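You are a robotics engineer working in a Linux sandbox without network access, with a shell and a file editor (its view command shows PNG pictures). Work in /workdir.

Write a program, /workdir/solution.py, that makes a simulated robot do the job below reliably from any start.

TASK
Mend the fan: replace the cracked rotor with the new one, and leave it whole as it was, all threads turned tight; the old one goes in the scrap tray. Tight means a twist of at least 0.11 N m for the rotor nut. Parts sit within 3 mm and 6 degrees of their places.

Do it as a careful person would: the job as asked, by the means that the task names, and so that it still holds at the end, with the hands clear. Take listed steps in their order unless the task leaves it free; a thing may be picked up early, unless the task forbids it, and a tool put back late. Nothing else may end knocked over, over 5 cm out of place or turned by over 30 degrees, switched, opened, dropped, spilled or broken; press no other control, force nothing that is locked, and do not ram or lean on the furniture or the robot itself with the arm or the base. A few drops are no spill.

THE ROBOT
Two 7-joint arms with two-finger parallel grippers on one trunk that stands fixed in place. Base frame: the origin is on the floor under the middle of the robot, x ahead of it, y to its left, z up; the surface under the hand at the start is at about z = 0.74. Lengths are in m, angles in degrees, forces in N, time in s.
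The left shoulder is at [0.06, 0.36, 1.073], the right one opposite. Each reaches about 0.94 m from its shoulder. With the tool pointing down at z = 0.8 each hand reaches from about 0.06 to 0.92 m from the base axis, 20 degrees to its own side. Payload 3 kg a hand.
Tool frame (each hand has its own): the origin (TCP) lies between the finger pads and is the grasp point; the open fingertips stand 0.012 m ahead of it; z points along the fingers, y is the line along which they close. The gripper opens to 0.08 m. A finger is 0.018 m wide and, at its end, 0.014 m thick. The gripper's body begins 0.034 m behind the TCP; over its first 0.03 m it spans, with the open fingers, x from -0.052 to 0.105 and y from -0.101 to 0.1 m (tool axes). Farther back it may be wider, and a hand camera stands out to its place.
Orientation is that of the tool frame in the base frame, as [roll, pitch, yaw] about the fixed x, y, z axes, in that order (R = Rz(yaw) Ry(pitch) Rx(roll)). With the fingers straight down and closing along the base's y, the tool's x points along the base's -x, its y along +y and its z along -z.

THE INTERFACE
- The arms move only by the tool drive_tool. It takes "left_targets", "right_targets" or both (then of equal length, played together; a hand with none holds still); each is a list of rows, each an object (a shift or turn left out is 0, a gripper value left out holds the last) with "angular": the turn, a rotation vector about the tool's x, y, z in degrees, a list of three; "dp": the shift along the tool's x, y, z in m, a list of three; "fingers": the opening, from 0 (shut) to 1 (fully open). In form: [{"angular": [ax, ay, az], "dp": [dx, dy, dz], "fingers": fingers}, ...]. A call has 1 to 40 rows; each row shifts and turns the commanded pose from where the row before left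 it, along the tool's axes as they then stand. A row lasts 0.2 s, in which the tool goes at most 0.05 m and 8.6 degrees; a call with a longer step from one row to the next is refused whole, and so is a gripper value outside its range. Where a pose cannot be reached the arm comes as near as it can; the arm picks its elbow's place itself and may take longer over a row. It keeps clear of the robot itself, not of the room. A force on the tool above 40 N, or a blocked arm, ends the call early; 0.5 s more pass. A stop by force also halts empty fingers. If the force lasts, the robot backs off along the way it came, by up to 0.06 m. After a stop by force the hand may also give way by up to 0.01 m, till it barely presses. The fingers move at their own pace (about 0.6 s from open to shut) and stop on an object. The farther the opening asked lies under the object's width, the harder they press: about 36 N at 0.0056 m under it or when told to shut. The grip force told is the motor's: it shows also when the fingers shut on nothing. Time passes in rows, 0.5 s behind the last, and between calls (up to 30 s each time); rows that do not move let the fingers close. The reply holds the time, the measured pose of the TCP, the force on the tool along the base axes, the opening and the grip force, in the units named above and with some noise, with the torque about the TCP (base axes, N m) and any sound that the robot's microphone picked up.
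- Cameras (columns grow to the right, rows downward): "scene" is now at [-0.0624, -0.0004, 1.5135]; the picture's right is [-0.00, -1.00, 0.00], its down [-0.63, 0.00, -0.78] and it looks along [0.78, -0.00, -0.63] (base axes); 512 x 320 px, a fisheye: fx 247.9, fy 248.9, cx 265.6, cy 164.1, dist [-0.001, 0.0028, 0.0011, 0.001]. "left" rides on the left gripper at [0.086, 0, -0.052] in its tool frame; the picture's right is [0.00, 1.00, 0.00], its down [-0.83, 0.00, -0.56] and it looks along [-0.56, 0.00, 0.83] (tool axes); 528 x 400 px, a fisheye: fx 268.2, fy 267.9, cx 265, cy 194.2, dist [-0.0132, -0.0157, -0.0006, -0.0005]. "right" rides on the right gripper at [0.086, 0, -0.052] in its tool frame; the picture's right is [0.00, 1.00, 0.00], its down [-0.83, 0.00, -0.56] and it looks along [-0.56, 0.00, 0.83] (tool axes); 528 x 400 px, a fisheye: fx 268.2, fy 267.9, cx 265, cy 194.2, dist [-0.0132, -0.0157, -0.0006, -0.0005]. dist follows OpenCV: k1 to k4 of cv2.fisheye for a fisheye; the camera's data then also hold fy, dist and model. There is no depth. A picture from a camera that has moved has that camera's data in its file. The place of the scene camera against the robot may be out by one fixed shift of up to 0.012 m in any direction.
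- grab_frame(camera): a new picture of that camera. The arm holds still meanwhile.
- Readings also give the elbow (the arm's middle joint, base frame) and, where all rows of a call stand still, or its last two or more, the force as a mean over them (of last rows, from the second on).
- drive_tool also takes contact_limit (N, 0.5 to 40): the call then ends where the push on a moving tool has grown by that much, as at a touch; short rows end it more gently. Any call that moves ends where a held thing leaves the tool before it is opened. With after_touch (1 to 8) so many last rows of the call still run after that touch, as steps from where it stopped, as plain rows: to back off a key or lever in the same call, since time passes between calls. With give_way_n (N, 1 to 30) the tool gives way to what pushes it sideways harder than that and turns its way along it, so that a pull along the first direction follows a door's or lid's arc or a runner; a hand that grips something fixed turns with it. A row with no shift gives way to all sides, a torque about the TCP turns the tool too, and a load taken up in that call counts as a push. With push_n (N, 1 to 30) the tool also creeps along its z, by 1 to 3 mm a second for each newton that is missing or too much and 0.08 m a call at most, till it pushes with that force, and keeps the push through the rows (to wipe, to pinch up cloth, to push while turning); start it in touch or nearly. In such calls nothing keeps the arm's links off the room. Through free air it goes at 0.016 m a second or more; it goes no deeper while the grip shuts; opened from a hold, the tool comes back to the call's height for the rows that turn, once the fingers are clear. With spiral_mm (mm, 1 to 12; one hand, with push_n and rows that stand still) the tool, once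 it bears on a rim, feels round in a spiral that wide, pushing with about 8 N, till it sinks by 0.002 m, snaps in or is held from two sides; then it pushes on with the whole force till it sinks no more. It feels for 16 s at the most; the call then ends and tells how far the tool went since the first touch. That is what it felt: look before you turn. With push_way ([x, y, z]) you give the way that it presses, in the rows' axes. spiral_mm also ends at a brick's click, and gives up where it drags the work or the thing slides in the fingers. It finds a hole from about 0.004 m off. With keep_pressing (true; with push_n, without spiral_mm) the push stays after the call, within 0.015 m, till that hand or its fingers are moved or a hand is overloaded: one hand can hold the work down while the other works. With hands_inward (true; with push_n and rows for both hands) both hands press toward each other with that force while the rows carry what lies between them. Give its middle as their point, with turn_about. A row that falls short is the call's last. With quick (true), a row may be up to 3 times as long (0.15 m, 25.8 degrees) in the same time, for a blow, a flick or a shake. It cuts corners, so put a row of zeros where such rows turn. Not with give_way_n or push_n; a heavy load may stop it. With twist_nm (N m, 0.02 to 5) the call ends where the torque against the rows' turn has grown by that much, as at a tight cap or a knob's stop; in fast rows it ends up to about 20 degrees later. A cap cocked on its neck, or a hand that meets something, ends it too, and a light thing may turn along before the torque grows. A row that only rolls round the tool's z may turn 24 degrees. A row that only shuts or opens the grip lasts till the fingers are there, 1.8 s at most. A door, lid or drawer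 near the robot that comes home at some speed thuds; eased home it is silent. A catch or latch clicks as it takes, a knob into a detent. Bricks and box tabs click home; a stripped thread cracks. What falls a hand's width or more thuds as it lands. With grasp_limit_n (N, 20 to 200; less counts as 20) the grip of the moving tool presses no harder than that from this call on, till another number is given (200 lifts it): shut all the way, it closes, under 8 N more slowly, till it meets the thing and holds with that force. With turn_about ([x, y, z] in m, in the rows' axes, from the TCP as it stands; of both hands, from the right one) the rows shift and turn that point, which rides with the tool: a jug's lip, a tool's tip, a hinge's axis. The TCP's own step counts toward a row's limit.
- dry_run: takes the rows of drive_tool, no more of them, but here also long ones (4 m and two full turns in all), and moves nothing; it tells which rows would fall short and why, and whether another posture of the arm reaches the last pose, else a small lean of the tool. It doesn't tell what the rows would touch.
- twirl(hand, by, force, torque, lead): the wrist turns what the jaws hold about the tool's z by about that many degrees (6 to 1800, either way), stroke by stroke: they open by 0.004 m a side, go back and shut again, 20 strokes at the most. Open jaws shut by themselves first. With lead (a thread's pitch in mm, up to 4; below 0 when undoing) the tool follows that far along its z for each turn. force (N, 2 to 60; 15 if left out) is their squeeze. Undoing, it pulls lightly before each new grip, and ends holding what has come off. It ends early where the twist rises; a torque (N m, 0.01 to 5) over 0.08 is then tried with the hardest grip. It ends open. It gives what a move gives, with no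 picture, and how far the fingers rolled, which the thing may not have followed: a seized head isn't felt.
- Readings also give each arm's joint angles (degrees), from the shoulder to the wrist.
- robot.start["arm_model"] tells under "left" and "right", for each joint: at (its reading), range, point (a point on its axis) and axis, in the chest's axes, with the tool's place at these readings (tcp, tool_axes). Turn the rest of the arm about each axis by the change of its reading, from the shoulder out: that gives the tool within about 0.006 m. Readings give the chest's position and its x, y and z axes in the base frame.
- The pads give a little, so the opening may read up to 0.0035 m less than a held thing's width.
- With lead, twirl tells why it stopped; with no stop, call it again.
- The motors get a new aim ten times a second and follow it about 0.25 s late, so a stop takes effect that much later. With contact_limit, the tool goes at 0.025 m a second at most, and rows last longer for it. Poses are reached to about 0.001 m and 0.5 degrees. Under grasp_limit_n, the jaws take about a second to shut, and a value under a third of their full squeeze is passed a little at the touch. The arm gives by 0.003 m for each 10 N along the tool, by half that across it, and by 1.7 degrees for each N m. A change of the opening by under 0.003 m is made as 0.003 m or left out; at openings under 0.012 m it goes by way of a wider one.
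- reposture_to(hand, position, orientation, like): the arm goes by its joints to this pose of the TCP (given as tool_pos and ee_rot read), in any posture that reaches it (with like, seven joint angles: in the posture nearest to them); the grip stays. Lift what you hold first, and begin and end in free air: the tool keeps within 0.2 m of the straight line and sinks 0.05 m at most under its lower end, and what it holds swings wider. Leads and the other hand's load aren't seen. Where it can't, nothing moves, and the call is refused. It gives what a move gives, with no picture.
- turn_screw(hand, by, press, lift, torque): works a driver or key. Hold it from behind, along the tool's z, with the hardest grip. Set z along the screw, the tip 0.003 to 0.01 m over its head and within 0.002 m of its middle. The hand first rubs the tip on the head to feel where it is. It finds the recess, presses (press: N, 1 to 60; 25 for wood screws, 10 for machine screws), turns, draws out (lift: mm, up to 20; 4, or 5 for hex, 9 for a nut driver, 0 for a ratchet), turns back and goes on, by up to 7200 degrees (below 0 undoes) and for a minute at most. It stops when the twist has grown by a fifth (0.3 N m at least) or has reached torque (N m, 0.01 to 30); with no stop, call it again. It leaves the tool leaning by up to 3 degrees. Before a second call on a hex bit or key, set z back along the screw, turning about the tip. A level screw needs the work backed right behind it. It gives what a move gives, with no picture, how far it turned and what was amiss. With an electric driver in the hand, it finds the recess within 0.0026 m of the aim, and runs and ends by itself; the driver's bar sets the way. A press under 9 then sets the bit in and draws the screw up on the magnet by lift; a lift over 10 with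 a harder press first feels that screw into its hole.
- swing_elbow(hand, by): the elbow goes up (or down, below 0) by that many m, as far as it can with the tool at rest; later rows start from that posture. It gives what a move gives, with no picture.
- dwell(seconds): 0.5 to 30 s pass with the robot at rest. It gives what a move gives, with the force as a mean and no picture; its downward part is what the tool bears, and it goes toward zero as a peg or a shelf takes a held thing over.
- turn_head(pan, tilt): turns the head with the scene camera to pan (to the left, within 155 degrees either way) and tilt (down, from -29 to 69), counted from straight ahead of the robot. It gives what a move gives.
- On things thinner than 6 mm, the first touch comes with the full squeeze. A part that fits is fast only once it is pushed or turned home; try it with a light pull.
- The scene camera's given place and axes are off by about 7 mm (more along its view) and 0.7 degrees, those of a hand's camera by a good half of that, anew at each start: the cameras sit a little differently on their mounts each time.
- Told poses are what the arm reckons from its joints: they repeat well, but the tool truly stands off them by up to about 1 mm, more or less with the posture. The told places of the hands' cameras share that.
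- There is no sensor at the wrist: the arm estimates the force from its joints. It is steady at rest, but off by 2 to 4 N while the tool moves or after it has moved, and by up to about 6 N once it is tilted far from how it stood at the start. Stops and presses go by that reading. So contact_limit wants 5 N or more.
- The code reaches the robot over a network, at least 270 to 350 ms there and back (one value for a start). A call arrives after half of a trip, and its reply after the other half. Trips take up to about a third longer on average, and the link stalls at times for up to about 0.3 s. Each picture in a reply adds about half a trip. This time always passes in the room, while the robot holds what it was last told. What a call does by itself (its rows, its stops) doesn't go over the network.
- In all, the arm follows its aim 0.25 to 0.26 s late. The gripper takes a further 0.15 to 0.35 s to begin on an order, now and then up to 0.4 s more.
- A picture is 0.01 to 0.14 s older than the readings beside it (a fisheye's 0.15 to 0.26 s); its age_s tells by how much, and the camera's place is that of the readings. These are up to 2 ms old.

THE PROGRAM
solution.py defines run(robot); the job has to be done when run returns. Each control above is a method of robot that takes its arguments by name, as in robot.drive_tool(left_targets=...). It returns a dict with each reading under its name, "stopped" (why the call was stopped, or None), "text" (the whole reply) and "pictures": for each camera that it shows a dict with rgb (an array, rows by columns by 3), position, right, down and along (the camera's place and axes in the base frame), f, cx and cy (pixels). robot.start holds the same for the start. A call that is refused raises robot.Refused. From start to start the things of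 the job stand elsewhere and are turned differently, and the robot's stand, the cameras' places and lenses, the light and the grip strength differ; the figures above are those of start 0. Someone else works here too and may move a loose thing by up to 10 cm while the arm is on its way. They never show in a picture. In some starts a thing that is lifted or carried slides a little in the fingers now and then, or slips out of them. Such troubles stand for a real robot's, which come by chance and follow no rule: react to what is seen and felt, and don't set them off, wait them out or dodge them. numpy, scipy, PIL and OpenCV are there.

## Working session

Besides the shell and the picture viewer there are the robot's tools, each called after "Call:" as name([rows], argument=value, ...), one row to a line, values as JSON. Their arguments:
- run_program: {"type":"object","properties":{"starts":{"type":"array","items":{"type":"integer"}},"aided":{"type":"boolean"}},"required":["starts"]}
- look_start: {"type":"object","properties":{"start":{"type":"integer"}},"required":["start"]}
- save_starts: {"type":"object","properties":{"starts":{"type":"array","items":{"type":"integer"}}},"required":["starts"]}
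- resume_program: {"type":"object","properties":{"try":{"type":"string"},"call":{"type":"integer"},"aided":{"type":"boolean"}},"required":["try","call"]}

Start 0 reads:
clock: 0.0
left_tool_pos: [0.4996, 0.2944, 1.1589]
left_ee_rot: [180.0, 0.0, -179.9]
left_force: [0.0, 0.0, 0.0]
left_moment: [0.0, 0.0, 0.0]
left_opening: 0.0799
left_grasp_force: 0.0
left_joint angles: [2.9, -20.9, 4.9, 127.5, 1.8, 73.3, 7.0]
left_elbow: [0.0238, 0.355, 1.3979]
right_tool_pos: [0.5307, -0.1466, 1.0781]
right_ee_rot: [180.0, 0.0, 180.0]
right_force: [-0.1, 0.0, 0.1]
right_moment: [-0.01, -0.01, -0.01]
right_opening: 0.0799
right_grasp_force: 0.0
right_joint angles: [19.0, -5.5, 5.2, 123.9, 0.6, 61.6, 24.0]
right_elbow: [0.106, -0.336, 1.395]
chest position: [0.0001, -0.0002, 1.0731]
chest axes: [[1.0, 0.0, 0.0], [0.0, 1.0, 0.0], [0.0, 0.0, 1.0]]
head pan, tilt: [-0.2, 38.7]
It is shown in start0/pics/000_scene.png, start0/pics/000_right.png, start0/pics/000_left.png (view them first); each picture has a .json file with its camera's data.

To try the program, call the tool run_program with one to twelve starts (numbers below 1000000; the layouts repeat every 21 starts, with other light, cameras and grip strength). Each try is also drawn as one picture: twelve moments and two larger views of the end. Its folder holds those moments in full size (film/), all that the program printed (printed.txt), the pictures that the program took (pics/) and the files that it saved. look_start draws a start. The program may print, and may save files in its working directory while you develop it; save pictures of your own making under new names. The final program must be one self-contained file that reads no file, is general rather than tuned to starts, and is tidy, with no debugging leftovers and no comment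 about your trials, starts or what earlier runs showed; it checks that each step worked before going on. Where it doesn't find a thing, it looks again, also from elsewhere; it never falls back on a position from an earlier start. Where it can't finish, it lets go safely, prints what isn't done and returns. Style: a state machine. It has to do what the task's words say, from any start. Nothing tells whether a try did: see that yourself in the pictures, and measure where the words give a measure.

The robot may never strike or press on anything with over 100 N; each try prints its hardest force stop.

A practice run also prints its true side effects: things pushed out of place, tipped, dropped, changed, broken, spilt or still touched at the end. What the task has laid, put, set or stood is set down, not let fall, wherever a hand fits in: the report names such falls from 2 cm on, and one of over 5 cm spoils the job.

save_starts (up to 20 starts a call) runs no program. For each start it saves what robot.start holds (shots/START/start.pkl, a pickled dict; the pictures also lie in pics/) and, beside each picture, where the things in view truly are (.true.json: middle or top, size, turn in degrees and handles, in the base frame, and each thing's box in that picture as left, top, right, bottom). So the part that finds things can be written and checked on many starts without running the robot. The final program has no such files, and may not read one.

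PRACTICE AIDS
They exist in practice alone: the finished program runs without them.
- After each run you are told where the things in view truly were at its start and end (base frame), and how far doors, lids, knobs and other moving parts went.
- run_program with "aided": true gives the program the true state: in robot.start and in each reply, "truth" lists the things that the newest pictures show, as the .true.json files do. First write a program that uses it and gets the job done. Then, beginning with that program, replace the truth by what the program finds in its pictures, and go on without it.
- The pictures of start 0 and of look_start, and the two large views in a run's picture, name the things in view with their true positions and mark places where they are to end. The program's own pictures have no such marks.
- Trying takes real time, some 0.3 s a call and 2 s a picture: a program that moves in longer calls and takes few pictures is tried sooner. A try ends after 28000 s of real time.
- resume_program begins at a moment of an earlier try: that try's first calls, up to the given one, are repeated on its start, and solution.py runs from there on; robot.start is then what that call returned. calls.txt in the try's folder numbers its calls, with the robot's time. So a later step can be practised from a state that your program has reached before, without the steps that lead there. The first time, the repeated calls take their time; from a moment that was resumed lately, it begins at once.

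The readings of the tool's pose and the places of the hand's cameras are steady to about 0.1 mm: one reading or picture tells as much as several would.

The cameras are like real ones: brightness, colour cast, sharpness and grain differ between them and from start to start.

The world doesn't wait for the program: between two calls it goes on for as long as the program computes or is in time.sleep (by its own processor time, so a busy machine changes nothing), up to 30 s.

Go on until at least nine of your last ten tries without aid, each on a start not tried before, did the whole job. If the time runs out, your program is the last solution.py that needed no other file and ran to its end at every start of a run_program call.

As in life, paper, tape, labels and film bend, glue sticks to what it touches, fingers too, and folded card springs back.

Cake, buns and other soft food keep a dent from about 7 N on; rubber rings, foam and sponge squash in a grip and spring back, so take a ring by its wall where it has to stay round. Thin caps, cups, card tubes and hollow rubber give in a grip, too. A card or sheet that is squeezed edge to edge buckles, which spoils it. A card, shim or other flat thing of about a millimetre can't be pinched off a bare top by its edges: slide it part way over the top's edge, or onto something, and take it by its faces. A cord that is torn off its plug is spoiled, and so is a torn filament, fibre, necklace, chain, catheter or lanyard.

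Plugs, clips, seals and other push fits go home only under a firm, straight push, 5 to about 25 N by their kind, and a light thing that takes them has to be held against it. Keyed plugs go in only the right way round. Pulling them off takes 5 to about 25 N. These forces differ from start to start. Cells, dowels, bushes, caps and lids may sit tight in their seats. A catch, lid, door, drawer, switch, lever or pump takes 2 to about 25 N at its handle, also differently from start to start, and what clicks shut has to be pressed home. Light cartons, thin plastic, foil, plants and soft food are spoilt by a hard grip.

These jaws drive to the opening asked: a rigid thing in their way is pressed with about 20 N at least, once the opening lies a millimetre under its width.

```bash
cd /workdir; ls -laR . | head -50; cat start0/pics/*.json; nproc; free -g; python3 -c "import cv2, scipy, numpy; print(cv2.__version__, scipy.__version__, numpy.__version__)"; pip list 2>/dev/null
```

```text
.:
total 16
drwxr-xr-x  4 agent agent 4096 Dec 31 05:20 .
drwxr-xr-x 22 root  root  4096 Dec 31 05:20 ..
drwxr-xr-x  2 agent agent 4096 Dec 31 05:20 pics
drwxr-xr-x  3 agent agent 4096 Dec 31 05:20 start0

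./pics:
total 8
drwxr-xr-x 2 agent agent 4096 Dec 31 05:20 .
drwxr-xr-x 4 agent agent 4096 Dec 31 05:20 ..

./start0:
total 12
drwxr-xr-x 3 agent agent 4096 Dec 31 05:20 .
drwxr-xr-x 4 agent agent 4096 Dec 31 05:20 ..
drwxr-xr-x 2 agent agent 4096 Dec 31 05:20 pics

./start0/pics:
total 840
drwxr-xr-x 2 agent agent   4096 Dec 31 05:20 .
drwxr-xr-x 3 agent agent   4096 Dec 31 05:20 ..
-rw-r--r-- 1 agent agent    275 Jan  1  1970 000_left.json
-rw-r--r-- 1 agent agent 314492 Jan  1  1970 000_left.png
-rw-r--r-- 1 agent agent    277 Jan  1  1970 000_right.json
-rw-r--r-- 1 agent agent 301503 Jan  1  1970 000_right.png
-rw-r--r-- 1 agent agent    265 Jan  1  1970 000_scene.json
-rw-r--r-- 1 agent agent 218212 Jan  1  1970 000_scene.png
{"position": [0.4127, 0.2949, 1.2097], "right": [-0.0016, 1.0, -0.0009], "down": [0.8272, 0.0018, 0.5619], "along": [0.5619, 0.0002, -0.8272], "f": 268.2, "cx": 265.0, "cy": 194.2, "fy": 267.9, "dist": [-0.0132, -0.0157, -0.0006, -0.0005], "model": "fisheye", "age_s": 0.228}{"position": [0.4441, -0.1461, 1.1312], "right": [-0.0002, 1.0, -0.0007], "down": [0.8274, 0.0006, 0.5617], "along": [0.5617, -0.0004, -0.8274], "f": 268.2, "cx": 265.0, "cy": 194.2, "fy": 267.9, "dist": [-0.0132, -0.0157, -0.0006, -0.0005], "model": "fisheye", "age_s": 0.233}{"position": [-0.0624, -0.0004, 1.5135], "right": [-0.0038, -1.0, 0.0], "down": [-0.6258, 0.0024, -0.78], "along": [0.78, -0.003, -0.6258], "f": 247.9, "cx": 265.6, "cy": 164.1, "fy": 248.9, "dist": [-0.001, 0.0028, 0.0011, 0.001], "model": "fisheye", "age_s": 0.2}2
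               total        used        free      shared  buff/cache   available
Mem:               3           0           3           0           0           3
Swap:              0           0           0
4.12.0 1.16.1 2.3.5
```

View /workdir/start0/pics/000_scene.png

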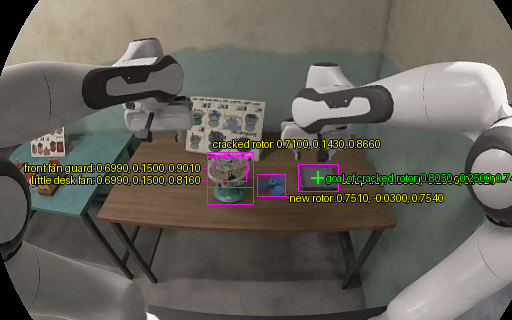

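View /workdir/start0/pics/000_right.png

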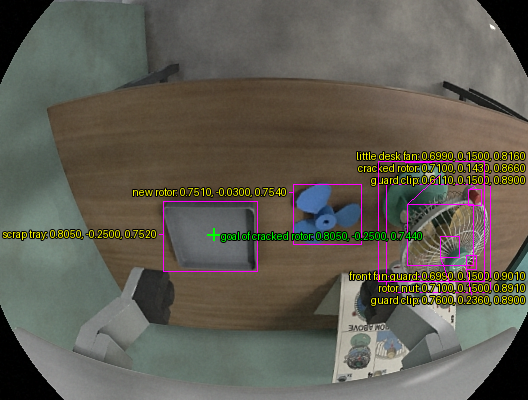

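View /workdir/start0/pics/000_left.png

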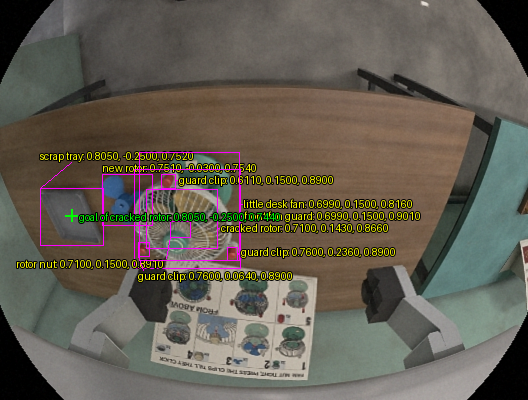

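Call:
save_starts(starts=[0,1,2,3,4,5,6,7,8,9,10,11,12,13,14,15,16,17,18,19])

```text
shots/0: start.pkl, pics/000_scene.true.json, pics/000_right.true.json, pics/000_left.true.json
shots/1: start.pkl, pics/000_scene.true.json, pics/000_right.true.json, pics/000_left.true.json
shots/2: start.pkl, pics/000_scene.true.json, pics/000_right.true.json, pics/000_left.true.json
shots/3: start.pkl, pics/000_scene.true.json, pics/000_right.true.json, pics/000_left.true.json
shots/4: start.pkl, pics/000_scene.true.json, pics/000_right.true.json, pics/000_left.true.json
shots/5: start.pkl, pics/000_scene.true.json, pics/000_right.true.json, pics/000_left.true.json
shots/6: start.pkl, pics/000_scene.true.json, pics/000_right.true.json, pics/000_left.true.json
shots/7: start.pkl, pics/000_scene.true.json, pics/000_right.true.json, pics/000_left.true.json
shots/8: start.pkl, pics/000_scene.true.json, pics/000_right.true.json, pics/000_left.true.json
shots/9: start.pkl, pics/000_scene.true.json, pics/000_right.true.json, pics/000_left.true.json
shots/10: start.pkl, pics/000_scene.true.json, pics/000_right.true.json, pics/000_left.true.json
shots/11: start.pkl, pics/000_scene.true.json, pics/000_right.true.json, pics/000_left.true.json
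shots/12: start.pkl, pics/000_scene.true.json, pics/000_right.true.json, pics/000_left.true.json
shots/13: start.pkl, pics/000_scene.true.json, pics/000_right.true.json, pics/000_left.true.json
shots/14: start.pkl, pics/000_scene.true.json, pics/000_right.true.json, pics/000_left.true.json
shots/15: start.pkl, pics/000_scene.true.json, pics/000_right.true.json, pics/000_left.true.json
shots/16: start.pkl, pics/000_scene.true.json, pics/000_right.true.json, pics/000_left.true.json
shots/17: start.pkl, pics/000_scene.true.json, pics/000_right.true.json, pics/000_left.true.json
shots/18: start.pkl, pics/000_scene.true.json, pics/000_right.true.json, pics/000_left.true.json
shots/19: start.pkl, pics/000_scene.true.json, pics/000_right.true.json, pics/000_left.true.json
```

```bash
cd /workdir; ls shots/0/pics; for c in scene right left; do echo $c; python3 -m json.tool --compact shots/0/pics/000_$c.true.json; done; python3 -c "
import pickle
d=pickle.load(open('shots/0/start.pkl','rb'))
for k,v in d.items():
    if k=='pictures':
        for c,p in v.items(): print(c,{a:(b if a!='rgb' else b.shape) for a,b in p.items()})
    else: print(k,':',v)
"
```

```text
000_left.json
000_left.png
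000_left.true.json
000_right.json
000_right.png
000_right.true.json
000_scene.json
000_scene.png
000_scene.true.json
scene
{"time_s":0.0,"things":[{"name":"new rotor","centre":[0.751,-0.03,0.754],"size":[0.128,0.136,0.028],"yaw":89.0,"tilt":0,"foot_top_z":[0.74,0.768],"box":[257,174,285,196]},{"name":"front fan guard","centre":[0.699,0.15,0.901],"size":[0.195,0.199,0.047],"yaw":-90.0,"tilt":0,"foot_top_z":[0.877,0.924],"box":[207,152,253,187]},{"name":"rotor nut","centre":[0.71,0.15,0.891],"size":[0.03,0.03,0.022],"yaw":-90.0,"tilt":0,"foot_top_z":[0.88,0.902]},{"name":"guard clip","centre":[0.611,0.15,0.89],"size":[0.016,0.016,0.018],"yaw":-90.0,"tilt":0,"foot_top_z":[0.881,0.899]},{"name":"guard clip","centre":[0.76,0.064,0.89],"size":[0.016,0.016,0.018],"yaw":-90.0,"tilt":0,"foot_top_z":[0.881,0.899]},{"name":"guard clip","centre":[0.76,0.236,0.89],"size":[0.016,0.016,0.018],"yaw":-90.0,"tilt":0,"foot_top_z":[0.881,0.899]},{"name":"cracked rotor","centre":[0.71,0.143,0.866],"size":[0.128,0.136,0.028],"yaw":-90.0,"tilt":0,"foot_top_z":[0.852,0.88],"box":[213,163,246,181]},{"name":"scrap tray","top":[0.805,-0.25,0.744],"size":[0.16,0.16],"yaw":-90.0},{"name":"scrap tray","centre":[0.805,-0.25,0.752],"size":[0.17,0.17,0.025],"yaw":-90.0,"tilt":0,"foot_top_z":[0.74,0.765],"box":[298,164,338,191]},{"name":"little desk fan","centre":[0.699,0.15,0.816],"size":[0.192,0.197,0.152],"yaw":-90.0,"tilt":0,"foot_top_z":[0.74,0.892],"box":[207,156,253,204]}]}
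right
{"time_s":0.0,"things":[{"name":"new rotor","centre":[0.751,-0.03,0.754],"size":[0.128,0.136,0.028],"yaw":89.0,"tilt":0,"foot_top_z":[0.74,0.768],"box":[293,184,361,244]},{"name":"front fan guard","centre":[0.699,0.15,0.901],"size":[0.195,0.199,0.047],"yaw":-90.0,"tilt":0,"foot_top_z":[0.877,0.924],"box":[386,184,490,292]},{"name":"rotor nut","centre":[0.71,0.15,0.891],"size":[0.03,0.03,0.022],"yaw":-90.0,"tilt":0,"foot_top_z":[0.88,0.902],"box":[440,236,459,257]},{"name":"guard clip","centre":[0.611,0.15,0.89],"size":[0.016,0.016,0.018],"yaw":-90.0,"tilt":0,"foot_top_z":[0.881,0.899],"box":[468,189,481,205]},{"name":"guard clip","centre":[0.76,0.064,0.89],"size":[0.016,0.016,0.018],"yaw":-90.0,"tilt":0,"foot_top_z":[0.881,0.899]},{"name":"guard clip","centre":[0.76,0.236,0.89],"size":[0.016,0.016,0.018],"yaw":-90.0,"tilt":0,"foot_top_z":[0.881,0.899],"box":[466,255,476,269]},{"name":"cracked rotor","centre":[0.71,0.143,0.866],"size":[0.128,0.136,0.028],"yaw":-90.0,"tilt":0,"foot_top_z":[0.852,0.88],"box":[407,204,473,265]},{"name":"scrap tray","top":[0.805,-0.25,0.744],"size":[0.16,0.16],"yaw":-90.0},{"name":"scrap tray","centre":[0.805,-0.25,0.752],"size":[0.17,0.17,0.025],"yaw":-90.0,"tilt":0,"foot_top_z":[0.74,0.765],"box":[163,201,257,271]},{"name":"little desk fan","centre":[0.699,0.15,0.816],"size":[0.192,0.197,0.152],"yaw":-90.0,"tilt":0,"foot_top_z":[0.74,0.892],"box":[378,161,484,281]}]}
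left
{"time_s":0.0,"things":[{"name":"new rotor","centre":[0.751,-0.03,0.754],"size":[0.128,0.136,0.028],"yaw":89.0,"tilt":0,"foot_top_z":[0.74,0.768],"box":[102,174,152,225]},{"name":"front fan guard","centre":[0.699,0.15,0.901],"size":[0.195,0.199,0.047],"yaw":-90.0,"tilt":0,"foot_top_z":[0.877,0.924],"box":[134,169,240,268]},{"name":"rotor nut","centre":[0.71,0.15,0.891],"size":[0.03,0.03,0.022],"yaw":-90.0,"tilt":0,"foot_top_z":[0.88,0.902],"box":[170,221,190,237]},{"name":"guard clip","centre":[0.611,0.15,0.89],"size":[0.016,0.016,0.018],"yaw":-90.0,"tilt":0,"foot_top_z":[0.881,0.899],"box":[161,174,175,188]},{"name":"guard clip","centre":[0.76,0.064,0.89],"size":[0.016,0.016,0.018],"yaw":-90.0,"tilt":0,"foot_top_z":[0.881,0.899],"box":[138,242,149,256]},{"name":"guard clip","centre":[0.76,0.236,0.89],"size":[0.016,0.016,0.018],"yaw":-90.0,"tilt":0,"foot_top_z":[0.881,0.899],"box":[227,247,237,260]},{"name":"cracked rotor","centre":[0.71,0.143,0.866],"size":[0.128,0.136,0.028],"yaw":-90.0,"tilt":0,"foot_top_z":[0.852,0.88],"box":[146,189,217,248]},{"name":"scrap tray","top":[0.805,-0.25,0.744],"size":[0.16,0.16],"yaw":-90.0},{"name":"scrap tray","centre":[0.805,-0.25,0.752],"size":[0.17,0.17,0.025],"yaw":-90.0,"tilt":0,"foot_top_z":[0.74,0.765],"box":[40,188,103,245]},{"name":"little desk fan","centre":[0.699,0.15,0.816],"size":[0.192,0.197,0.152],"yaw":-90.0,"tilt":0,"foot_top_z":[0.74,0.892],"box":[139,152,239,260]}]}
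stopped : None
text : clock: 0.0
left_tool_pos: [0.4996, 0.2944, 1.1589]
left_ee_rot: [180.0, 0.0, -179.9]
left_force: [0.0, 0.0, 0.0]
left_moment: [0.0, 0.0, 0.0]
left_opening: 0.0799
left_grasp_force: 0.0
left_joint angles: [2.9, -20.9, 4.9, 127.5, 1.8, 73.3, 7.0]
left_elbow: [0.0238, 0.355, 1.3979]
right_tool_pos: [0.5307, -0.1466, 1.0781]
right_ee_rot: [180.0, 0.0, 180.0]
right_force: [-0.1, 0.0, 0.1]
right_moment: [-0.01, -0.01, -0.01]
right_opening: 0.0799
right_grasp_force: 0.0
right_joint angles: [19.0, -5.5, 5.2, 123.9, 0.6, 61.6, 24.0]
right_elbow: [0.106, -0.336, 1.395]
chest position: [0.0001, -0.0002, 1.0731]
chest axes: [[1.0, 0.0, 0.0], [0.0, 1.0, 0.0], [0.0, 0.0, 1.0]]
head pan, tilt: [-0.2, 38.7]
clock : 0.0
left_tool_pos : [0.4996, 0.2944, 1.1589]
left_ee_rot : [180.0, 0.0, -179.9]
left_force : [0.0, 0.0, 0.0]
left_moment : [0.0, 0.0, 0.0]
left_opening : 0.0799
left_grasp_force : 0.0
left_joint angles : [2.9, -20.9, 4.9, 127.5, 1.8, 73.3, 7.0]
left_elbow : [0.0238, 0.355, 1.3979]
right_tool_pos : [0.5307, -0.1466, 1.0781]
right_ee_rot : [180.0, 0.0, 180.0]
right_force : [-0.1, 0.0, 0.1]
right_moment : [-0.01, -0.01, -0.01]
right_opening : 0.0799
right_grasp_force : 0.0
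right_joint angles : [19.0, -5.5, 5.2, 123.9, 0.6, 61.6, 24.0]
right_elbow : [0.106, -0.336, 1.395]
chest position : [0.0001, -0.0002, 1.0731]
chest axes : [[1.0, 0.0, 0.0], [0.0, 1.0, 0.0], [0.0, 0.0, 1.0]]
head pan, tilt : [-0.2, 38.7]
scene {'position': array([-6.2400e-02, -4.0000e-04,  1.5135e+00]), 'right': array([-0.0038, -1.    ,  0.    ]), 'down': array([-0.6258,  0.0024, -0.78  ]), 'along': array([ 0.78  , -0.003 , -0.6258]), 'f': 247.9, 'cx': 265.6, 'cy': 164.1, 'fy': 248.9, 'dist': array([-0.001 ,  0.0028,  0.0011,  0.001 ]), 'model': 'fisheye', 'age_s': 0.2, 'rgb': (320, 512, 3)}
right {'position': array([ 0.4441, -0.1461,  1.1312]), 'right': array([-2.e-04,  1.e+00, -7.e-04]), 'down': array([8.274e-01, 6.000e-04, 5.617e-01]), 'along': array([ 5.617e-01, -4.000e-04, -8.274e-01]), 'f': 268.2, 'cx': 265.0, 'cy': 194.2, 'fy': 267.9, 'dist': array([-0.0132, -0.0157, -0.0006, -0.0005]), 'model': 'fisheye', 'age_s': 0.233, 'rgb': (400, 528, 3)}
left {'position': array([0.4127, 0.2949, 1.2097]), 'right': array([-1.6e-03,  1.0e+00, -9.0e-04]), 'down': array([0.8272, 0.0018, 0.5619]), 'along': array([ 5.619e-01,  2.000e-04, -8.272e-01]), 'f': 268.2, 'cx': 265.0, 'cy': 194.2, 'fy': 267.9, 'dist': array([-0.0132, -0.0157, -0.0006, -0.0005]), 'model': 'fisheye', 'age_s': 0.228, 'rgb': (400, 528, 3)}
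arm_model : {'left': {'at': [2.86, -20.85, 4.89, 127.52, 1.81, 73.26, 6.98], 'range': [[-164.0, 164.0], [-99.0, 99.0], [-164.0, 164.0], [6.0, 174.0], [-164.0, 164.0], [-33.0, 179.0], [-209.0, 119.0]], 'point': [[0.06, 0.36, 0.0], [0.06, 0.36, 0.0], [-0.0524, 0.3656, 0.2953], [0.024, 0.3547, 0.3246], [0.4123, 0.305, 0.293], [0.4123, 0.305, 0.293], [0.4997, 0.2944, 0.186]], 'axis': [[0.0, 0.0, -1.0], [0.05, 0.9988, 0.0], [0.3555, -0.0178, -0.9345], [0.1294, 0.9911, 0.0304], [-0.9507, 0.1153, 0.2879], [0.1204, 0.9927, 0.0], [-0.0001, 0.0, 1.0]], 'slides': [False, False, False, False, False, False, False], 'tcp': [0.4997, 0.2944, 0.086], 'tool_axes': [[-1.0, -0.0011, -0.0001], [-0.0011, 1.0, 0.0], [0.0001, 0.0, -1.0]]}, 'right': {'at': [19.0, -5.51, 5.25, 123.91, 0.59, 61.58, 23.97], 'range': [[-164.0, 164.0], [-99.0, 99.0], [-164.0, 164.0], [6.0, 174.0], [-164.0, 164.0], [-33.0, 179.0], [-209.0, 119.0]], 'point': [[0.06, -0.36, 0.0], [0.06, -0.36, 0.0], [0.0313, -0.3699, 0.3145], [0.1062, -0.3361, 0.3224], [0.4504, -0.1823, 0.2122], [0.4504, -0.1823, 0.2122], [0.5308, -0.1466, 0.1051]], 'axis': [[0.0, 0.0, 1.0], [-0.3256, 0.9455, 0.0], [-0.0907, -0.0312, 0.9954], [-0.4103, 0.9119, -0.0088], [0.8037, 0.357, -0.4761], [-0.4058, 0.914, 0.0004], [-0.0003, 0.0002, -1.0]], 'slides': [False, False, False, False, False, False, False], 'tcp': [0.5307, -0.1466, 0.0051], 'tool_axes': [[-1.0, 0.0006, 0.0003], [0.0006, 1.0, 0.0002], [-0.0003, 0.0002, -1.0]]}}
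```

Call:
save_starts(starts=[20,21,22,23,24,25,26,27,28,29,30,31,32,33,34,35,36,37,38,39])

```text
shots/20: start.pkl, pics/000_scene.true.json, pics/000_right.true.json, pics/000_left.true.json
shots/21: start.pkl, pics/000_scene.true.json, pics/000_right.true.json, pics/000_left.true.json
shots/22: start.pkl, pics/000_scene.true.json, pics/000_right.true.json, pics/000_left.true.json
shots/23: start.pkl, pics/000_scene.true.json, pics/000_right.true.json, pics/000_left.true.json
shots/24: start.pkl, pics/000_scene.true.json, pics/000_right.true.json, pics/000_left.true.json
shots/25: start.pkl, pics/000_scene.true.json, pics/000_right.true.json, pics/000_left.true.json
shots/26: start.pkl, pics/000_scene.true.json, pics/000_right.true.json, pics/000_left.true.json
shots/27: start.pkl, pics/000_scene.true.json, pics/000_right.true.json, pics/000_left.true.json
shots/28: start.pkl, pics/000_scene.true.json, pics/000_right.true.json, pics/000_left.true.json
shots/29: start.pkl, pics/000_scene.true.json, pics/000_right.true.json, pics/000_left.true.json
shots/30: start.pkl, pics/000_scene.true.json, pics/000_right.true.json, pics/000_left.true.json
shots/31: start.pkl, pics/000_scene.true.json, pics/000_right.true.json, pics/000_left.true.json
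shots/32: start.pkl, pics/000_scene.true.json, pics/000_right.true.json, pics/000_left.true.json
shots/33: start.pkl, pics/000_scene.true.json, pics/000_right.true.json, pics/000_left.true.json
shots/34: start.pkl, pics/000_scene.true.json, pics/000_right.true.json, pics/000_left.true.json
shots/35: start.pkl, pics/000_scene.true.json, pics/000_right.true.json, pics/000_left.true.json
shots/36: start.pkl, pics/000_scene.true.json, pics/000_right.true.json, pics/000_left.true.json
shots/37: start.pkl, pics/000_scene.true.json, pics/000_right.true.json, pics/000_left.true.json
shots/38: start.pkl, pics/000_scene.true.json, pics/000_right.true.json, pics/000_left.true.json
shots/39: start.pkl, pics/000_scene.true.json, pics/000_right.true.json, pics/000_left.true.json
```

```bash
cd /workdir; mkdir -p tools view; cat > tools/summ.py <<'E'
import json,pickle,sys
for s in range(40):
    d=pickle.load(open(f'shots/{s}/start.pkl','rb'))
    T={}
    for c in ('scene','right','left'):
        for t in json.load(open(f'shots/{s}/pics/000_{c}.true.json'))['things']:
            if 'centre' in t: T[(t['name'],tuple(t['centre']))]=t
    print('==',s,'L',d['left_tool_pos'],d['left_ee_rot'],'R',d['right_tool_pos'],d['right_ee_rot'],'chest',d['chest position'],d['head pan, tilt'],'f',d['left']['f'],d['scene']['f'], d['scene']['rgb'].shape,d['left']['rgb'].shape)
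    print('   '+' | '.join(f"{t['name'].split()[-1] if 'rotor' not in t['name'] else t['name']} {t['centre']} y{t['yaw']}"+(f" s{t['size']}" if t['name']!='guard clip' else '') for t in T.values()))
E
python3 tools/summ.py
python3 - <<'E'
from PIL import Image
for k in range(2):
    W=Image.new('RGB',(512*3,320*4))
    for i in range(12):
        W.paste(Image.open(f'/workdir/shots/{k*12+i}/pics/000_scene.png').resize((512,320)),((i%3)*512,(i//3)*320))
    W.save(f'/workdir/view/scenes{k}.png')
E
```

```text
Traceback (most recent call last):
  File "/workdir/tools/summ.py", line 8, in <module>
    print('==',s,'L',d['left_tool_pos'],d['left_ee_rot'],'R',d['right_tool_pos'],d['right_ee_rot'],'chest',d['chest position'],d['head pan, tilt'],'f',d['left']['f'],d['scene']['f'], d['scene']['rgb'].shape,d['left']['rgb'].shape)
                                                                                                                                                       ~^^^^^^^^
KeyError: 'left'
```

View /workdir/view/scenes0.png

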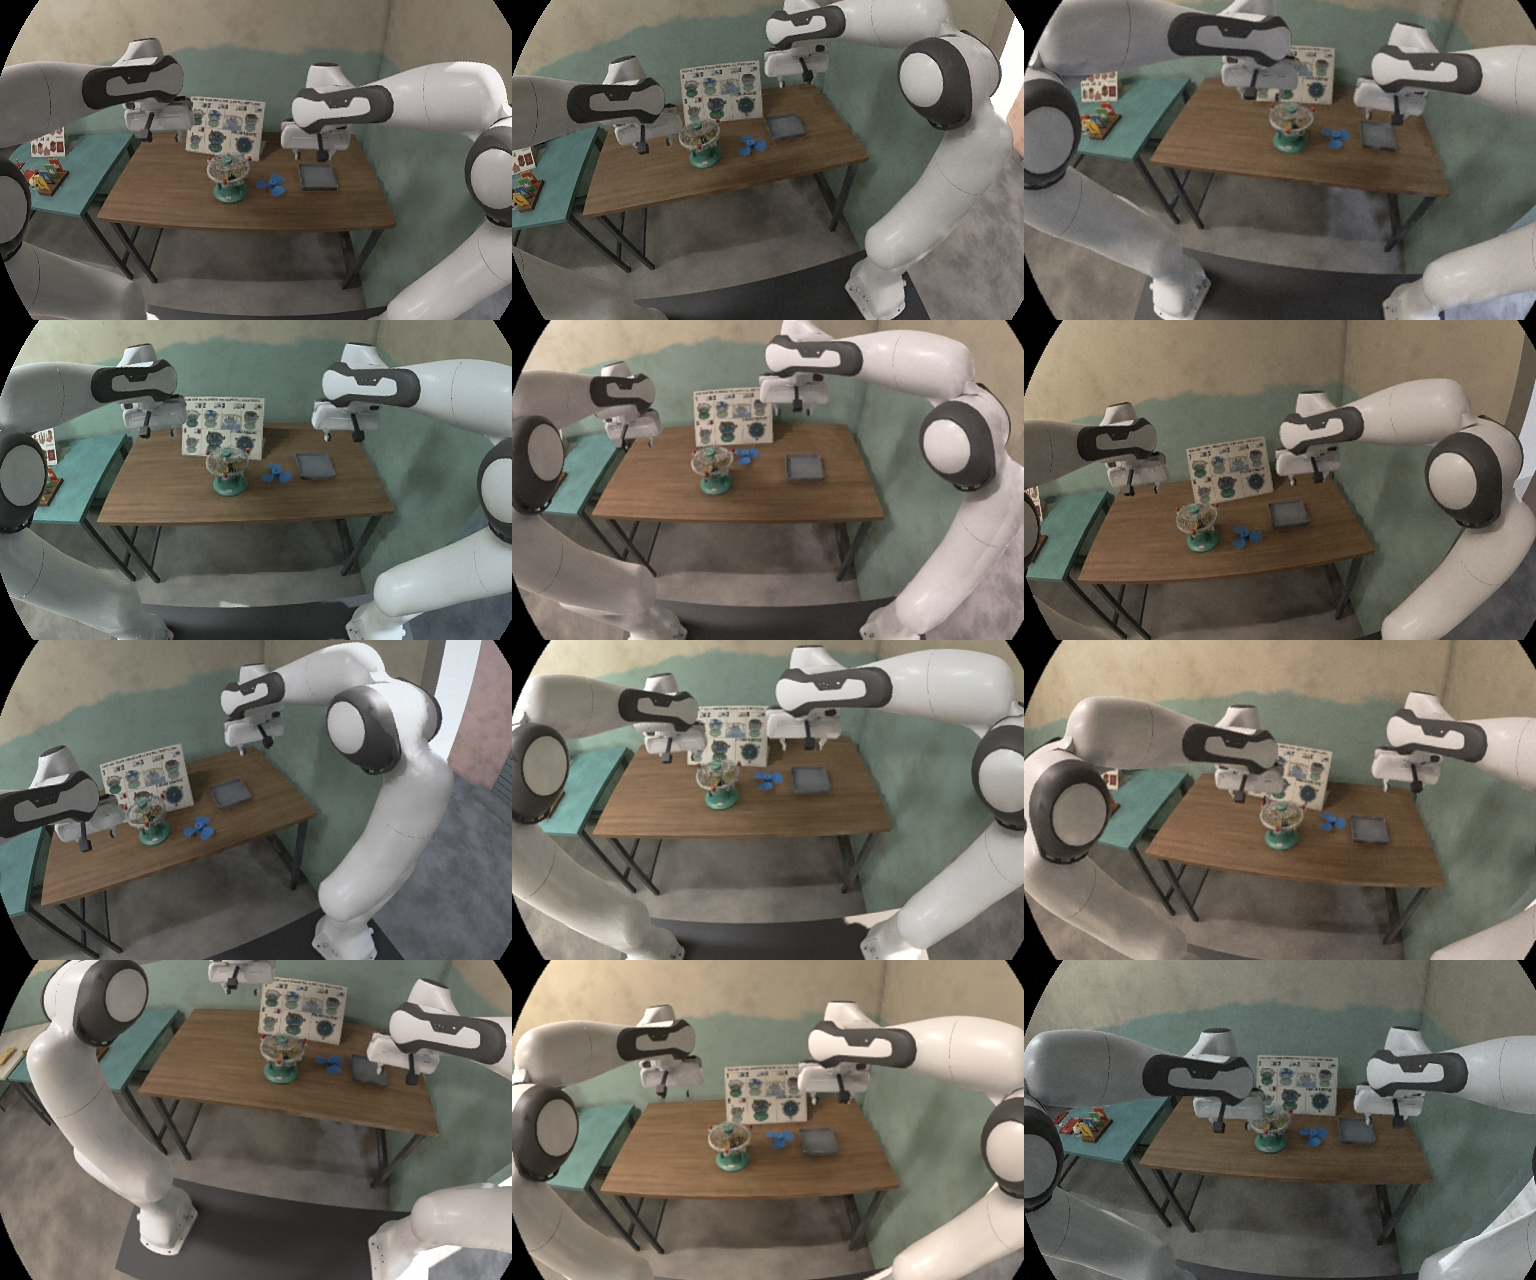

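```bash
cd /workdir; cat > tools/summ.py <<'E'
import json,pickle,sys
for s in range(24):
    d=pickle.load(open(f'shots/{s}/start.pkl','rb'))
    T={}
    for c in ('scene','right','left'):
        for t in json.load(open(f'shots/{s}/pics/000_{c}.true.json'))['things']:
            if 'centre' in t: T[(t['name'],tuple(t['centre']))]=t
    P=d['pictures']
    print('==',s,'L',d['left_tool_pos'],d['left_ee_rot'][2],'R',d['right_tool_pos'],d['right_ee_rot'][2],'chest',d['chest position'][2],d['head pan, tilt'],'f',P['left']['f'],P['scene']['f'])
    print('   '+' | '.join(f"{t['name'].split()[-1] if t['name'].split()[-1]!='rotor' else t['name'][:3]} {t['centre']} y{t['yaw']}" for t in T.values() if t['name'] in('new rotor','rotor nut','cracked rotor','scrap tray','front fan guard')))
E
python3 tools/summ.py
```

```text
== 0 L [0.4996, 0.2944, 1.1589] -179.9 R [0.5307, -0.1466, 1.0781] 180.0 chest 1.0731 [-0.2, 38.7] f 268.2 247.9
   new [0.751, -0.03, 0.754] y89.0 | guard [0.699, 0.15, 0.901] y-90.0 | nut [0.71, 0.15, 0.891] y-90.0 | cra [0.71, 0.143, 0.866] y-90.0 | tray [0.805, -0.25, 0.752] y-90.0
== 1 L [0.5203, 0.2104, 1.0525] -180.0 R [0.6057, -0.2614, 1.1303] -179.9 chest 1.073 [-14.6, 46.7] f 268.2 247.9
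   new [0.775, -0.111, 0.754] y13.0 | guard [0.749, 0.1, 0.901] y-90.0 | nut [0.76, 0.1, 0.891] y-90.0 | cra [0.76, 0.093, 0.866] y-90.0
== 2 L [0.489, 0.162, 1.1211] -180.0 R [0.5032, -0.1941, 1.0825] 180.0 chest 1.0729 [7.6, 48.7] f 268.2 247.9
   new [0.755, -0.098, 0.754] y177.0 | guard [0.699, 0.1, 0.901] y-90.0 | nut [0.71, 0.1, 0.891] y-90.0 | cra [0.71, 0.093, 0.866] y-90.0
== 3 L [0.5618, 0.2856, 1.1252] 180.0 R [0.5104, -0.275, 1.1212] -180.0 chest 1.0732 [-3.5, 44.7] f 268.2 247.9
   new [0.755, -0.103, 0.754] y121.0 | guard [0.699, 0.1, 0.901] y-90.0 | nut [0.71, 0.1, 0.891] y-90.0 | cra [0.71, 0.093, 0.866] y-90.0
== 4 L [0.5424, 0.4406, 1.094] 179.9 R [0.5997, -0.0679, 1.1571] 180.0 chest 1.073 [-1.3, 44.4] f 268.2 247.9
   new [0.896, 0.136, 0.754] y177.0 | guard [0.699, 0.25, 0.901] y-90.0 | nut [0.71, 0.25, 0.891] y-90.0 | cra [0.71, 0.243, 0.866] y-90.0
== 5 L [0.5744, 0.3132, 1.1188] -179.9 R [0.5728, -0.2182, 1.0922] -180.0 chest 1.0729 [-12.5, 34.3] f 268.2 247.9
   new [0.697, 0.005, 0.754] y-99.0 | guard [0.699, 0.2, 0.901] y-90.0 | nut [0.71, 0.2, 0.891] y-90.0 | cra [0.71, 0.193, 0.866] y-90.0 | tray [0.805, -0.2, 0.752] y-90.0
== 6 L [0.47, 0.213, 1.0597] -180.0 R [0.6099, -0.3405, 1.1096] 180.0 chest 1.073 [-26.4, 41.2] f 268.2 247.9
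   new [0.695, -0.092, 0.754] y88.0 | guard [0.749, 0.1, 0.901] y-90.0 | nut [0.76, 0.1, 0.891] y-90.0 | cra [0.76, 0.093, 0.866] y-90.0 | tray [0.855, -0.3, 0.752] y-90.0
== 7 L [0.5832, 0.2818, 1.0563] 179.9 R [0.5319, -0.1038, 1.1175] -179.9 chest 1.0727 [-3.2, 46.9] f 268.2 247.9
   new [0.817, -0.01, 0.754] y-73.0 | guard [0.699, 0.2, 0.901] y-90.0 | nut [0.71, 0.2, 0.891] y-90.0 | cra [0.71, 0.193, 0.866] y-90.0
== 8 L [0.5278, 0.2147, 1.0858] -179.9 R [0.5416, -0.2347, 1.1543] 180.0 chest 1.0732 [7.6, 36.9] f 268.2 247.9
   new [0.843, -0.075, 0.754] y-93.0 | guard [0.699, 0.15, 0.901] y-90.0 | nut [0.71, 0.15, 0.891] y-90.0 | cra [0.71, 0.143, 0.866] y-90.0
== 9 L [0.6466, 0.2311, 1.1461] 180.0 R [0.4503, -0.2491, 1.0566] -180.0 chest 1.0729 [10.1, 55.1] f 268.2 247.9
   new [0.811, -0.11, 0.754] y77.0 | guard [0.699, 0.1, 0.901] y-90.0 | nut [0.71, 0.1, 0.891] y-90.0 | cra [0.71, 0.093, 0.866] y-90.0
== 10 L [0.601, 0.2883, 1.1503] 180.0 R [0.5269, -0.192, 1.1552] 179.9 chest 1.0729 [-2.8, 36.6] f 268.2 247.9
   new [0.831, -0.064, 0.754] y172.0 | guard [0.699, 0.15, 0.901] y-90.0 | nut [0.71, 0.15, 0.891] y-90.0 | cra [0.71, 0.143, 0.866] y-90.0
== 11 L [0.4764, 0.2106, 1.0696] 180.0 R [0.5074, -0.2363, 1.0833] -180.0 chest 1.073 [4.1, 38.6] f 268.2 247.9
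   new [0.804, -0.042, 0.754] y179.0 | guard [0.749, 0.15, 0.901] y-90.0 | nut [0.76, 0.15, 0.891] y-90.0 | cra [0.76, 0.143, 0.866] y-90.0
== 12 L [0.5061, 0.1949, 1.1559] 179.9 R [0.5805, -0.194, 1.1392] 179.9 chest 1.073 [-5.6, 37.8] f 268.2 247.9
   new [0.765, -0.092, 0.754] y-2.0 | guard [0.699, 0.1, 0.901] y-90.0 | nut [0.71, 0.1, 0.891] y-90.0 | cra [0.71, 0.093, 0.866] y-90.0
== 13 L [0.4462, 0.3251, 1.1032] 180.0 R [0.5286, -0.1701, 1.1053] -180.0 chest 1.0728 [23.8, 36.7] f 268.2 247.9
   new [0.745, 0.056, 0.754] y-79.0 | guard [0.749, 0.25, 0.901] y-90.0 | nut [0.76, 0.25, 0.891] y-90.0 | cra [0.76, 0.243, 0.866] y-90.0
== 14 L [0.4489, 0.2605, 1.1027] -180.0 R [0.605, -0.2026, 1.0993] 179.9 chest 1.073 [3.7, 38.3] f 268.2 247.9
   new [0.707, -0.008, 0.754] y-20.0 | guard [0.699, 0.2, 0.901] y-90.0 | nut [0.71, 0.2, 0.891] y-90.0 | cra [0.71, 0.193, 0.866] y-90.0 | tray [0.805, -0.2, 0.752] y-90.0
== 15 L [0.4561, 0.2722, 1.052] -180.0 R [0.5501, -0.1965, 1.0788] -179.9 chest 1.0729 [11.5, 49.2] f 268.2 247.9
   new [0.716, -0.016, 0.754] y98.0 | guard [0.749, 0.2, 0.901] y-90.0 | nut [0.76, 0.2, 0.891] y-90.0 | cra [0.76, 0.193, 0.866] y-90.0
== 16 L [0.4459, 0.2586, 1.1076] -180.0 R [0.6315, -0.2634, 1.1346] -179.9 chest 1.073 [-11.2, 55.6] f 268.2 247.9
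   new [0.684, -0.057, 0.754] y-40.0 | guard [0.699, 0.15, 0.901] y-90.0 | nut [0.71, 0.15, 0.891] y-90.0 | cra [0.71, 0.143, 0.866] y-90.0 | tray [0.805, -0.25, 0.752] y-90.0
== 17 L [0.5875, 0.2755, 1.0631] -180.0 R [0.5966, -0.2742, 1.0658] 180.0 chest 1.0731 [0.7, 50.1] f 268.2 247.9
   new [0.716, -0.057, 0.754] y-177.0 | guard [0.699, 0.15, 0.901] y-90.0 | nut [0.71, 0.15, 0.891] y-90.0 | cra [0.71, 0.143, 0.866] y-90.0 | tray [0.805, -0.25, 0.752] y-90.0
== 18 L [0.5841, 0.2606, 1.136] -179.9 R [0.5383, -0.1684, 1.0778] 180.0 chest 1.073 [-4.1, 44.5] f 268.2 247.9
   new [0.816, -0.042, 0.754] y13.0 | guard [0.699, 0.15, 0.901] y-90.0 | nut [0.71, 0.15, 0.891] y-90.0 | cra [0.71, 0.143, 0.866] y-90.0 | tray [0.805, -0.25, 0.752] y-90.0
== 19 L [0.5596, 0.3363, 1.0923] -180.0 R [0.5474, -0.2452, 1.1163] -179.9 chest 1.073 [0.3, 45.9] f 268.2 247.9
   new [0.645, -0.037, 0.754] y-91.0 | guard [0.699, 0.15, 0.901] y-90.0 | nut [0.71, 0.15, 0.891] y-90.0 | cra [0.71, 0.143, 0.866] y-90.0
== 20 L [0.5141, 0.2442, 1.0633] 180.0 R [0.6683, -0.1567, 1.1069] -180.0 chest 1.0729 [1.6, 39.7] f 268.2 247.9
   new [0.78, -0.007, 0.754] y-71.0 | guard [0.699, 0.2, 0.901] y-90.0 | nut [0.71, 0.2, 0.891] y-90.0 | cra [0.71, 0.193, 0.866] y-90.0 | tray [0.805, -0.2, 0.752] y-90.0
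== 21 L [0.5431, 0.2328, 1.152] -180.0 R [0.5319, -0.1631, 1.0694] 180.0 chest 1.0729 [-12.1, 42.5] f 268.2 247.9
   new [0.751, -0.03, 0.754] y89.0 | guard [0.699, 0.15, 0.901] y-90.0 | nut [0.71, 0.15, 0.891] y-90.0 | cra [0.71, 0.143, 0.866] y-90.0 | tray [0.805, -0.25, 0.752] y-90.0
== 22 L [0.595, 0.2732, 1.1504] -180.0 R [0.5826, -0.3298, 1.1224] -180.0 chest 1.073 [-2.7, 46.9] f 268.2 247.9
   new [0.775, -0.111, 0.754] y13.0 | guard [0.749, 0.1, 0.901] y-90.0 | nut [0.76, 0.1, 0.891] y-90.0 | cra [0.76, 0.093, 0.866] y-90.0
== 23 L [0.5757, 0.2311, 1.1017] -180.0 R [0.5429, -0.2168, 1.0944] 179.9 chest 1.073 [-28.0, 54.9] f 268.2 247.9
   new [0.755, -0.098, 0.754] y177.0 | guard [0.699, 0.1, 0.901] y-90.0 | nut [0.71, 0.1, 0.891] y-90.0 | cra [0.71, 0.093, 0.866] y-90.0 | tray [0.805, -0.3, 0.752] y-90.0
```

```bash
cd /workdir; mkdir -p dev; cat > dev/base.py <<'E'
import numpy as np, cv2, math, pickle, time
from scipy.spatial.transform import Rotation as Rot

def rays(pic, uv):
    uv = np.atleast_2d(np.asarray(uv, float))
    x = (uv[:, 0] - pic['cx']) / pic['f']; y = (uv[:, 1] - pic['cy']) / pic['fy']
    rd = np.hypot(x, y); k = pic['dist']; th = rd.copy()
    for _ in range(8):
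        t2 = th * th
        th = rd / (1 + t2 * (k[0] + t2 * (k[1] + t2 * (k[2] + t2 * k[3]))))
    s = np.sin(th) / np.maximum(rd, 1e-9)
    return (x * s)[:, None] * np.array(pic['right']) + (y * s)[:, None] * np.array(pic['down']) + np.cos(th)[:, None] * np.array(pic['along'])

def project(pic, P):
    d = np.asarray(P, float) - np.array(pic['position'])
    x = d @ np.array(pic['right']); y = d @ np.array(pic['down']); z = d @ np.array(pic['along'])
    r = np.hypot(x, y); th = np.arctan2(r, z); k = pic['dist']; t2 = th * th
    s = th * (1 + t2 * (k[0] + t2 * (k[1] + t2 * (k[2] + t2 * k[3])))) / np.maximum(r, 1e-9)
    return np.stack([pic['cx'] + pic['f'] * x * s, pic['cy'] + pic['fy'] * y * s], -1)

def on_plane(pic, uv, z):
    d = rays(pic, uv); o = np.array(pic['position'])
    return o + d * ((z - o[2]) / d[:, 2])[:, None]

def down(yaw=0., pitch=0.):
    """fingers down; yaw about base z; pitch>0 leans the fingers forward"""
    return Rot.from_euler('z', yaw, degrees=True) * Rot.from_euler('y', -pitch, degrees=True) * Rot.from_euler('xyz', [180, 0, 180], degrees=True)

class Arm:
    def __init__(s, robot, side):
        s.r = robot; s.side = side; s.take(robot.start)
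    def take(s, rep):
        s.rep = rep
        s.p = np.array(rep[s.side + '_tool_pos']); s.R = Rot.from_euler('xyz', rep[s.side + '_ee_rot'], degrees=True)
        s.F = np.array(rep[s.side + '_force']); s.M = np.array(rep[s.side + '_moment']); s.o = rep[s.side + '_opening']
        s.q = rep[s.side + '_joint angles']
        return rep
    def show(s, tag=''):
        print(tag, 't', s.rep['clock'], 'p', s.p, 'rot', s.rep[s.side + '_ee_rot'], 'F', s.F, 'M', s.M, 'o', s.o, 'g', s.rep[s.side + '_grasp_force'], 'q', s.q, 'stop', s.rep['stopped'])
        extra = [l for l in s.rep['text'].split('\n') if l and not l.startswith(('left_', 'right_', 'chest', 'head', 'clock'))]
        if extra: print('     ', extra)
    def rows(s, wps, step=0.04, ang=8.0):
        p, R = s.p, s.R; out = []
        for wp in wps:
            p1 = p if wp[0] is None else np.array(wp[0], float); R1 = R if wp[1] is None else wp[1]
            rv = (R.inv() * R1).as_rotvec()
            n = max(1, int(np.ceil(max(np.linalg.norm(p1 - p) / step, np.degrees(np.linalg.norm(rv)) / ang))))
            for i in range(n):
                Ri = R * Rot.from_rotvec(rv * i / n)
                row = {'dp': [float(v) for v in Ri.inv().apply((p1 - p) / n)], 'angular': [float(v) for v in np.degrees(rv / n)]}
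                if len(wp) > 2 and wp[2] is not None: row['fingers'] = float(wp[2])
                out.append(row)
            p, R = p1, R1
        return out
    def drive(s, rows, **kw):
        for i in range(0, len(rows), 40):
            s.take(s.r.drive_tool(**{s.side + '_targets': rows[i:i + 40]}, **kw))
            if s.rep['stopped']: break
        return s.rep
    def go(s, p=None, R=None, f=None, step=0.04, ang=8.0, **kw):
        return s.drive(s.rows([(p, R, f)], step, ang), **kw)
    def grip(s, w, **kw):
        return s.drive([{'fingers': float(w / 0.08)}], **kw)
    def look(s):
        rep = s.r.grab_frame(camera=s.side)
        return rep['pictures'][s.side]
    def cam_to(s, c, R, **kw):
        return s.go(np.array(c) - R.apply([0.086, 0, -0.052]), R, **kw)

def thing(rep, name):
    return [t for t in rep['truth'] if t['name'] == name and 'centre' in t]
E
python3 - <<'E'
import sys; sys.path.insert(0,'/workdir/dev')
from base import *
d=pickle.load(open('/workdir/shots/0/start.pkl','rb'))
P=d['pictures']
print(on_plane(P['scene'],[(187,153),(262,160),(97,215),(395,225),(125,133),(372,135)],0.74))
print(on_plane(P['left'],[(168,277),(308,276)],0.74))
E
```

```text
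[[ 1.00013369  0.42620701  0.74      ]
 [ 0.93498672  0.01409301  0.74      ]
 [ 0.53110484  0.77474314  0.74      ]
 [ 0.49409926 -0.54395305  0.74      ]
 [ 1.24376415  0.95587269  0.74      ]
 [ 1.19242775 -0.67902537  0.74      ]]
[[1.03166571 0.00580575 0.74      ]
 [1.01060135 0.41669371 0.74      ]]
```

```bash
cd /workdir; cat > dev/e1.py <<'E'
def run(robot):
    L = Arm(robot, 'left')
    L.show('start')
    L.go([0.62, 0.21, 1.10], down(0, 20)); L.show(); print(L.rep.keys(), L.rep['pictures'].keys()); L.look()
    L.cam_to([0.80, 0.21, 1.08], down(0, 25)); L.show(); L.look()
    for y in (0.33, 0.21, 0.09):
        L.cam_to([0.88, y, 1.05], down(0, 25)); L.show(); L.look()
    L.go([0.71, 0.15, 1.05], down()); L.show(); L.look()
    L.go([0.71, 0.15, 0.98], down()); L.show(); L.look()
    L.cam_to([0.71, 0.15, 1.10], down(0, -34)); L.show(); L.look()
    L.go([0.60, 0.15, 0.98], down()); L.show(); L.look()
    L.go([0.60, 0.15, 0.94], down()); L.show(); L.look()
    L.go([0.52, 0.15, 0.98], down(0, 30)); L.show(); L.look()
    L.go([0.55, 0.15, 0.90], down(0, 45)); L.show(); L.look()
E
cat dev/base.py dev/e1.py > solution.py
```

```text
(no output)
```

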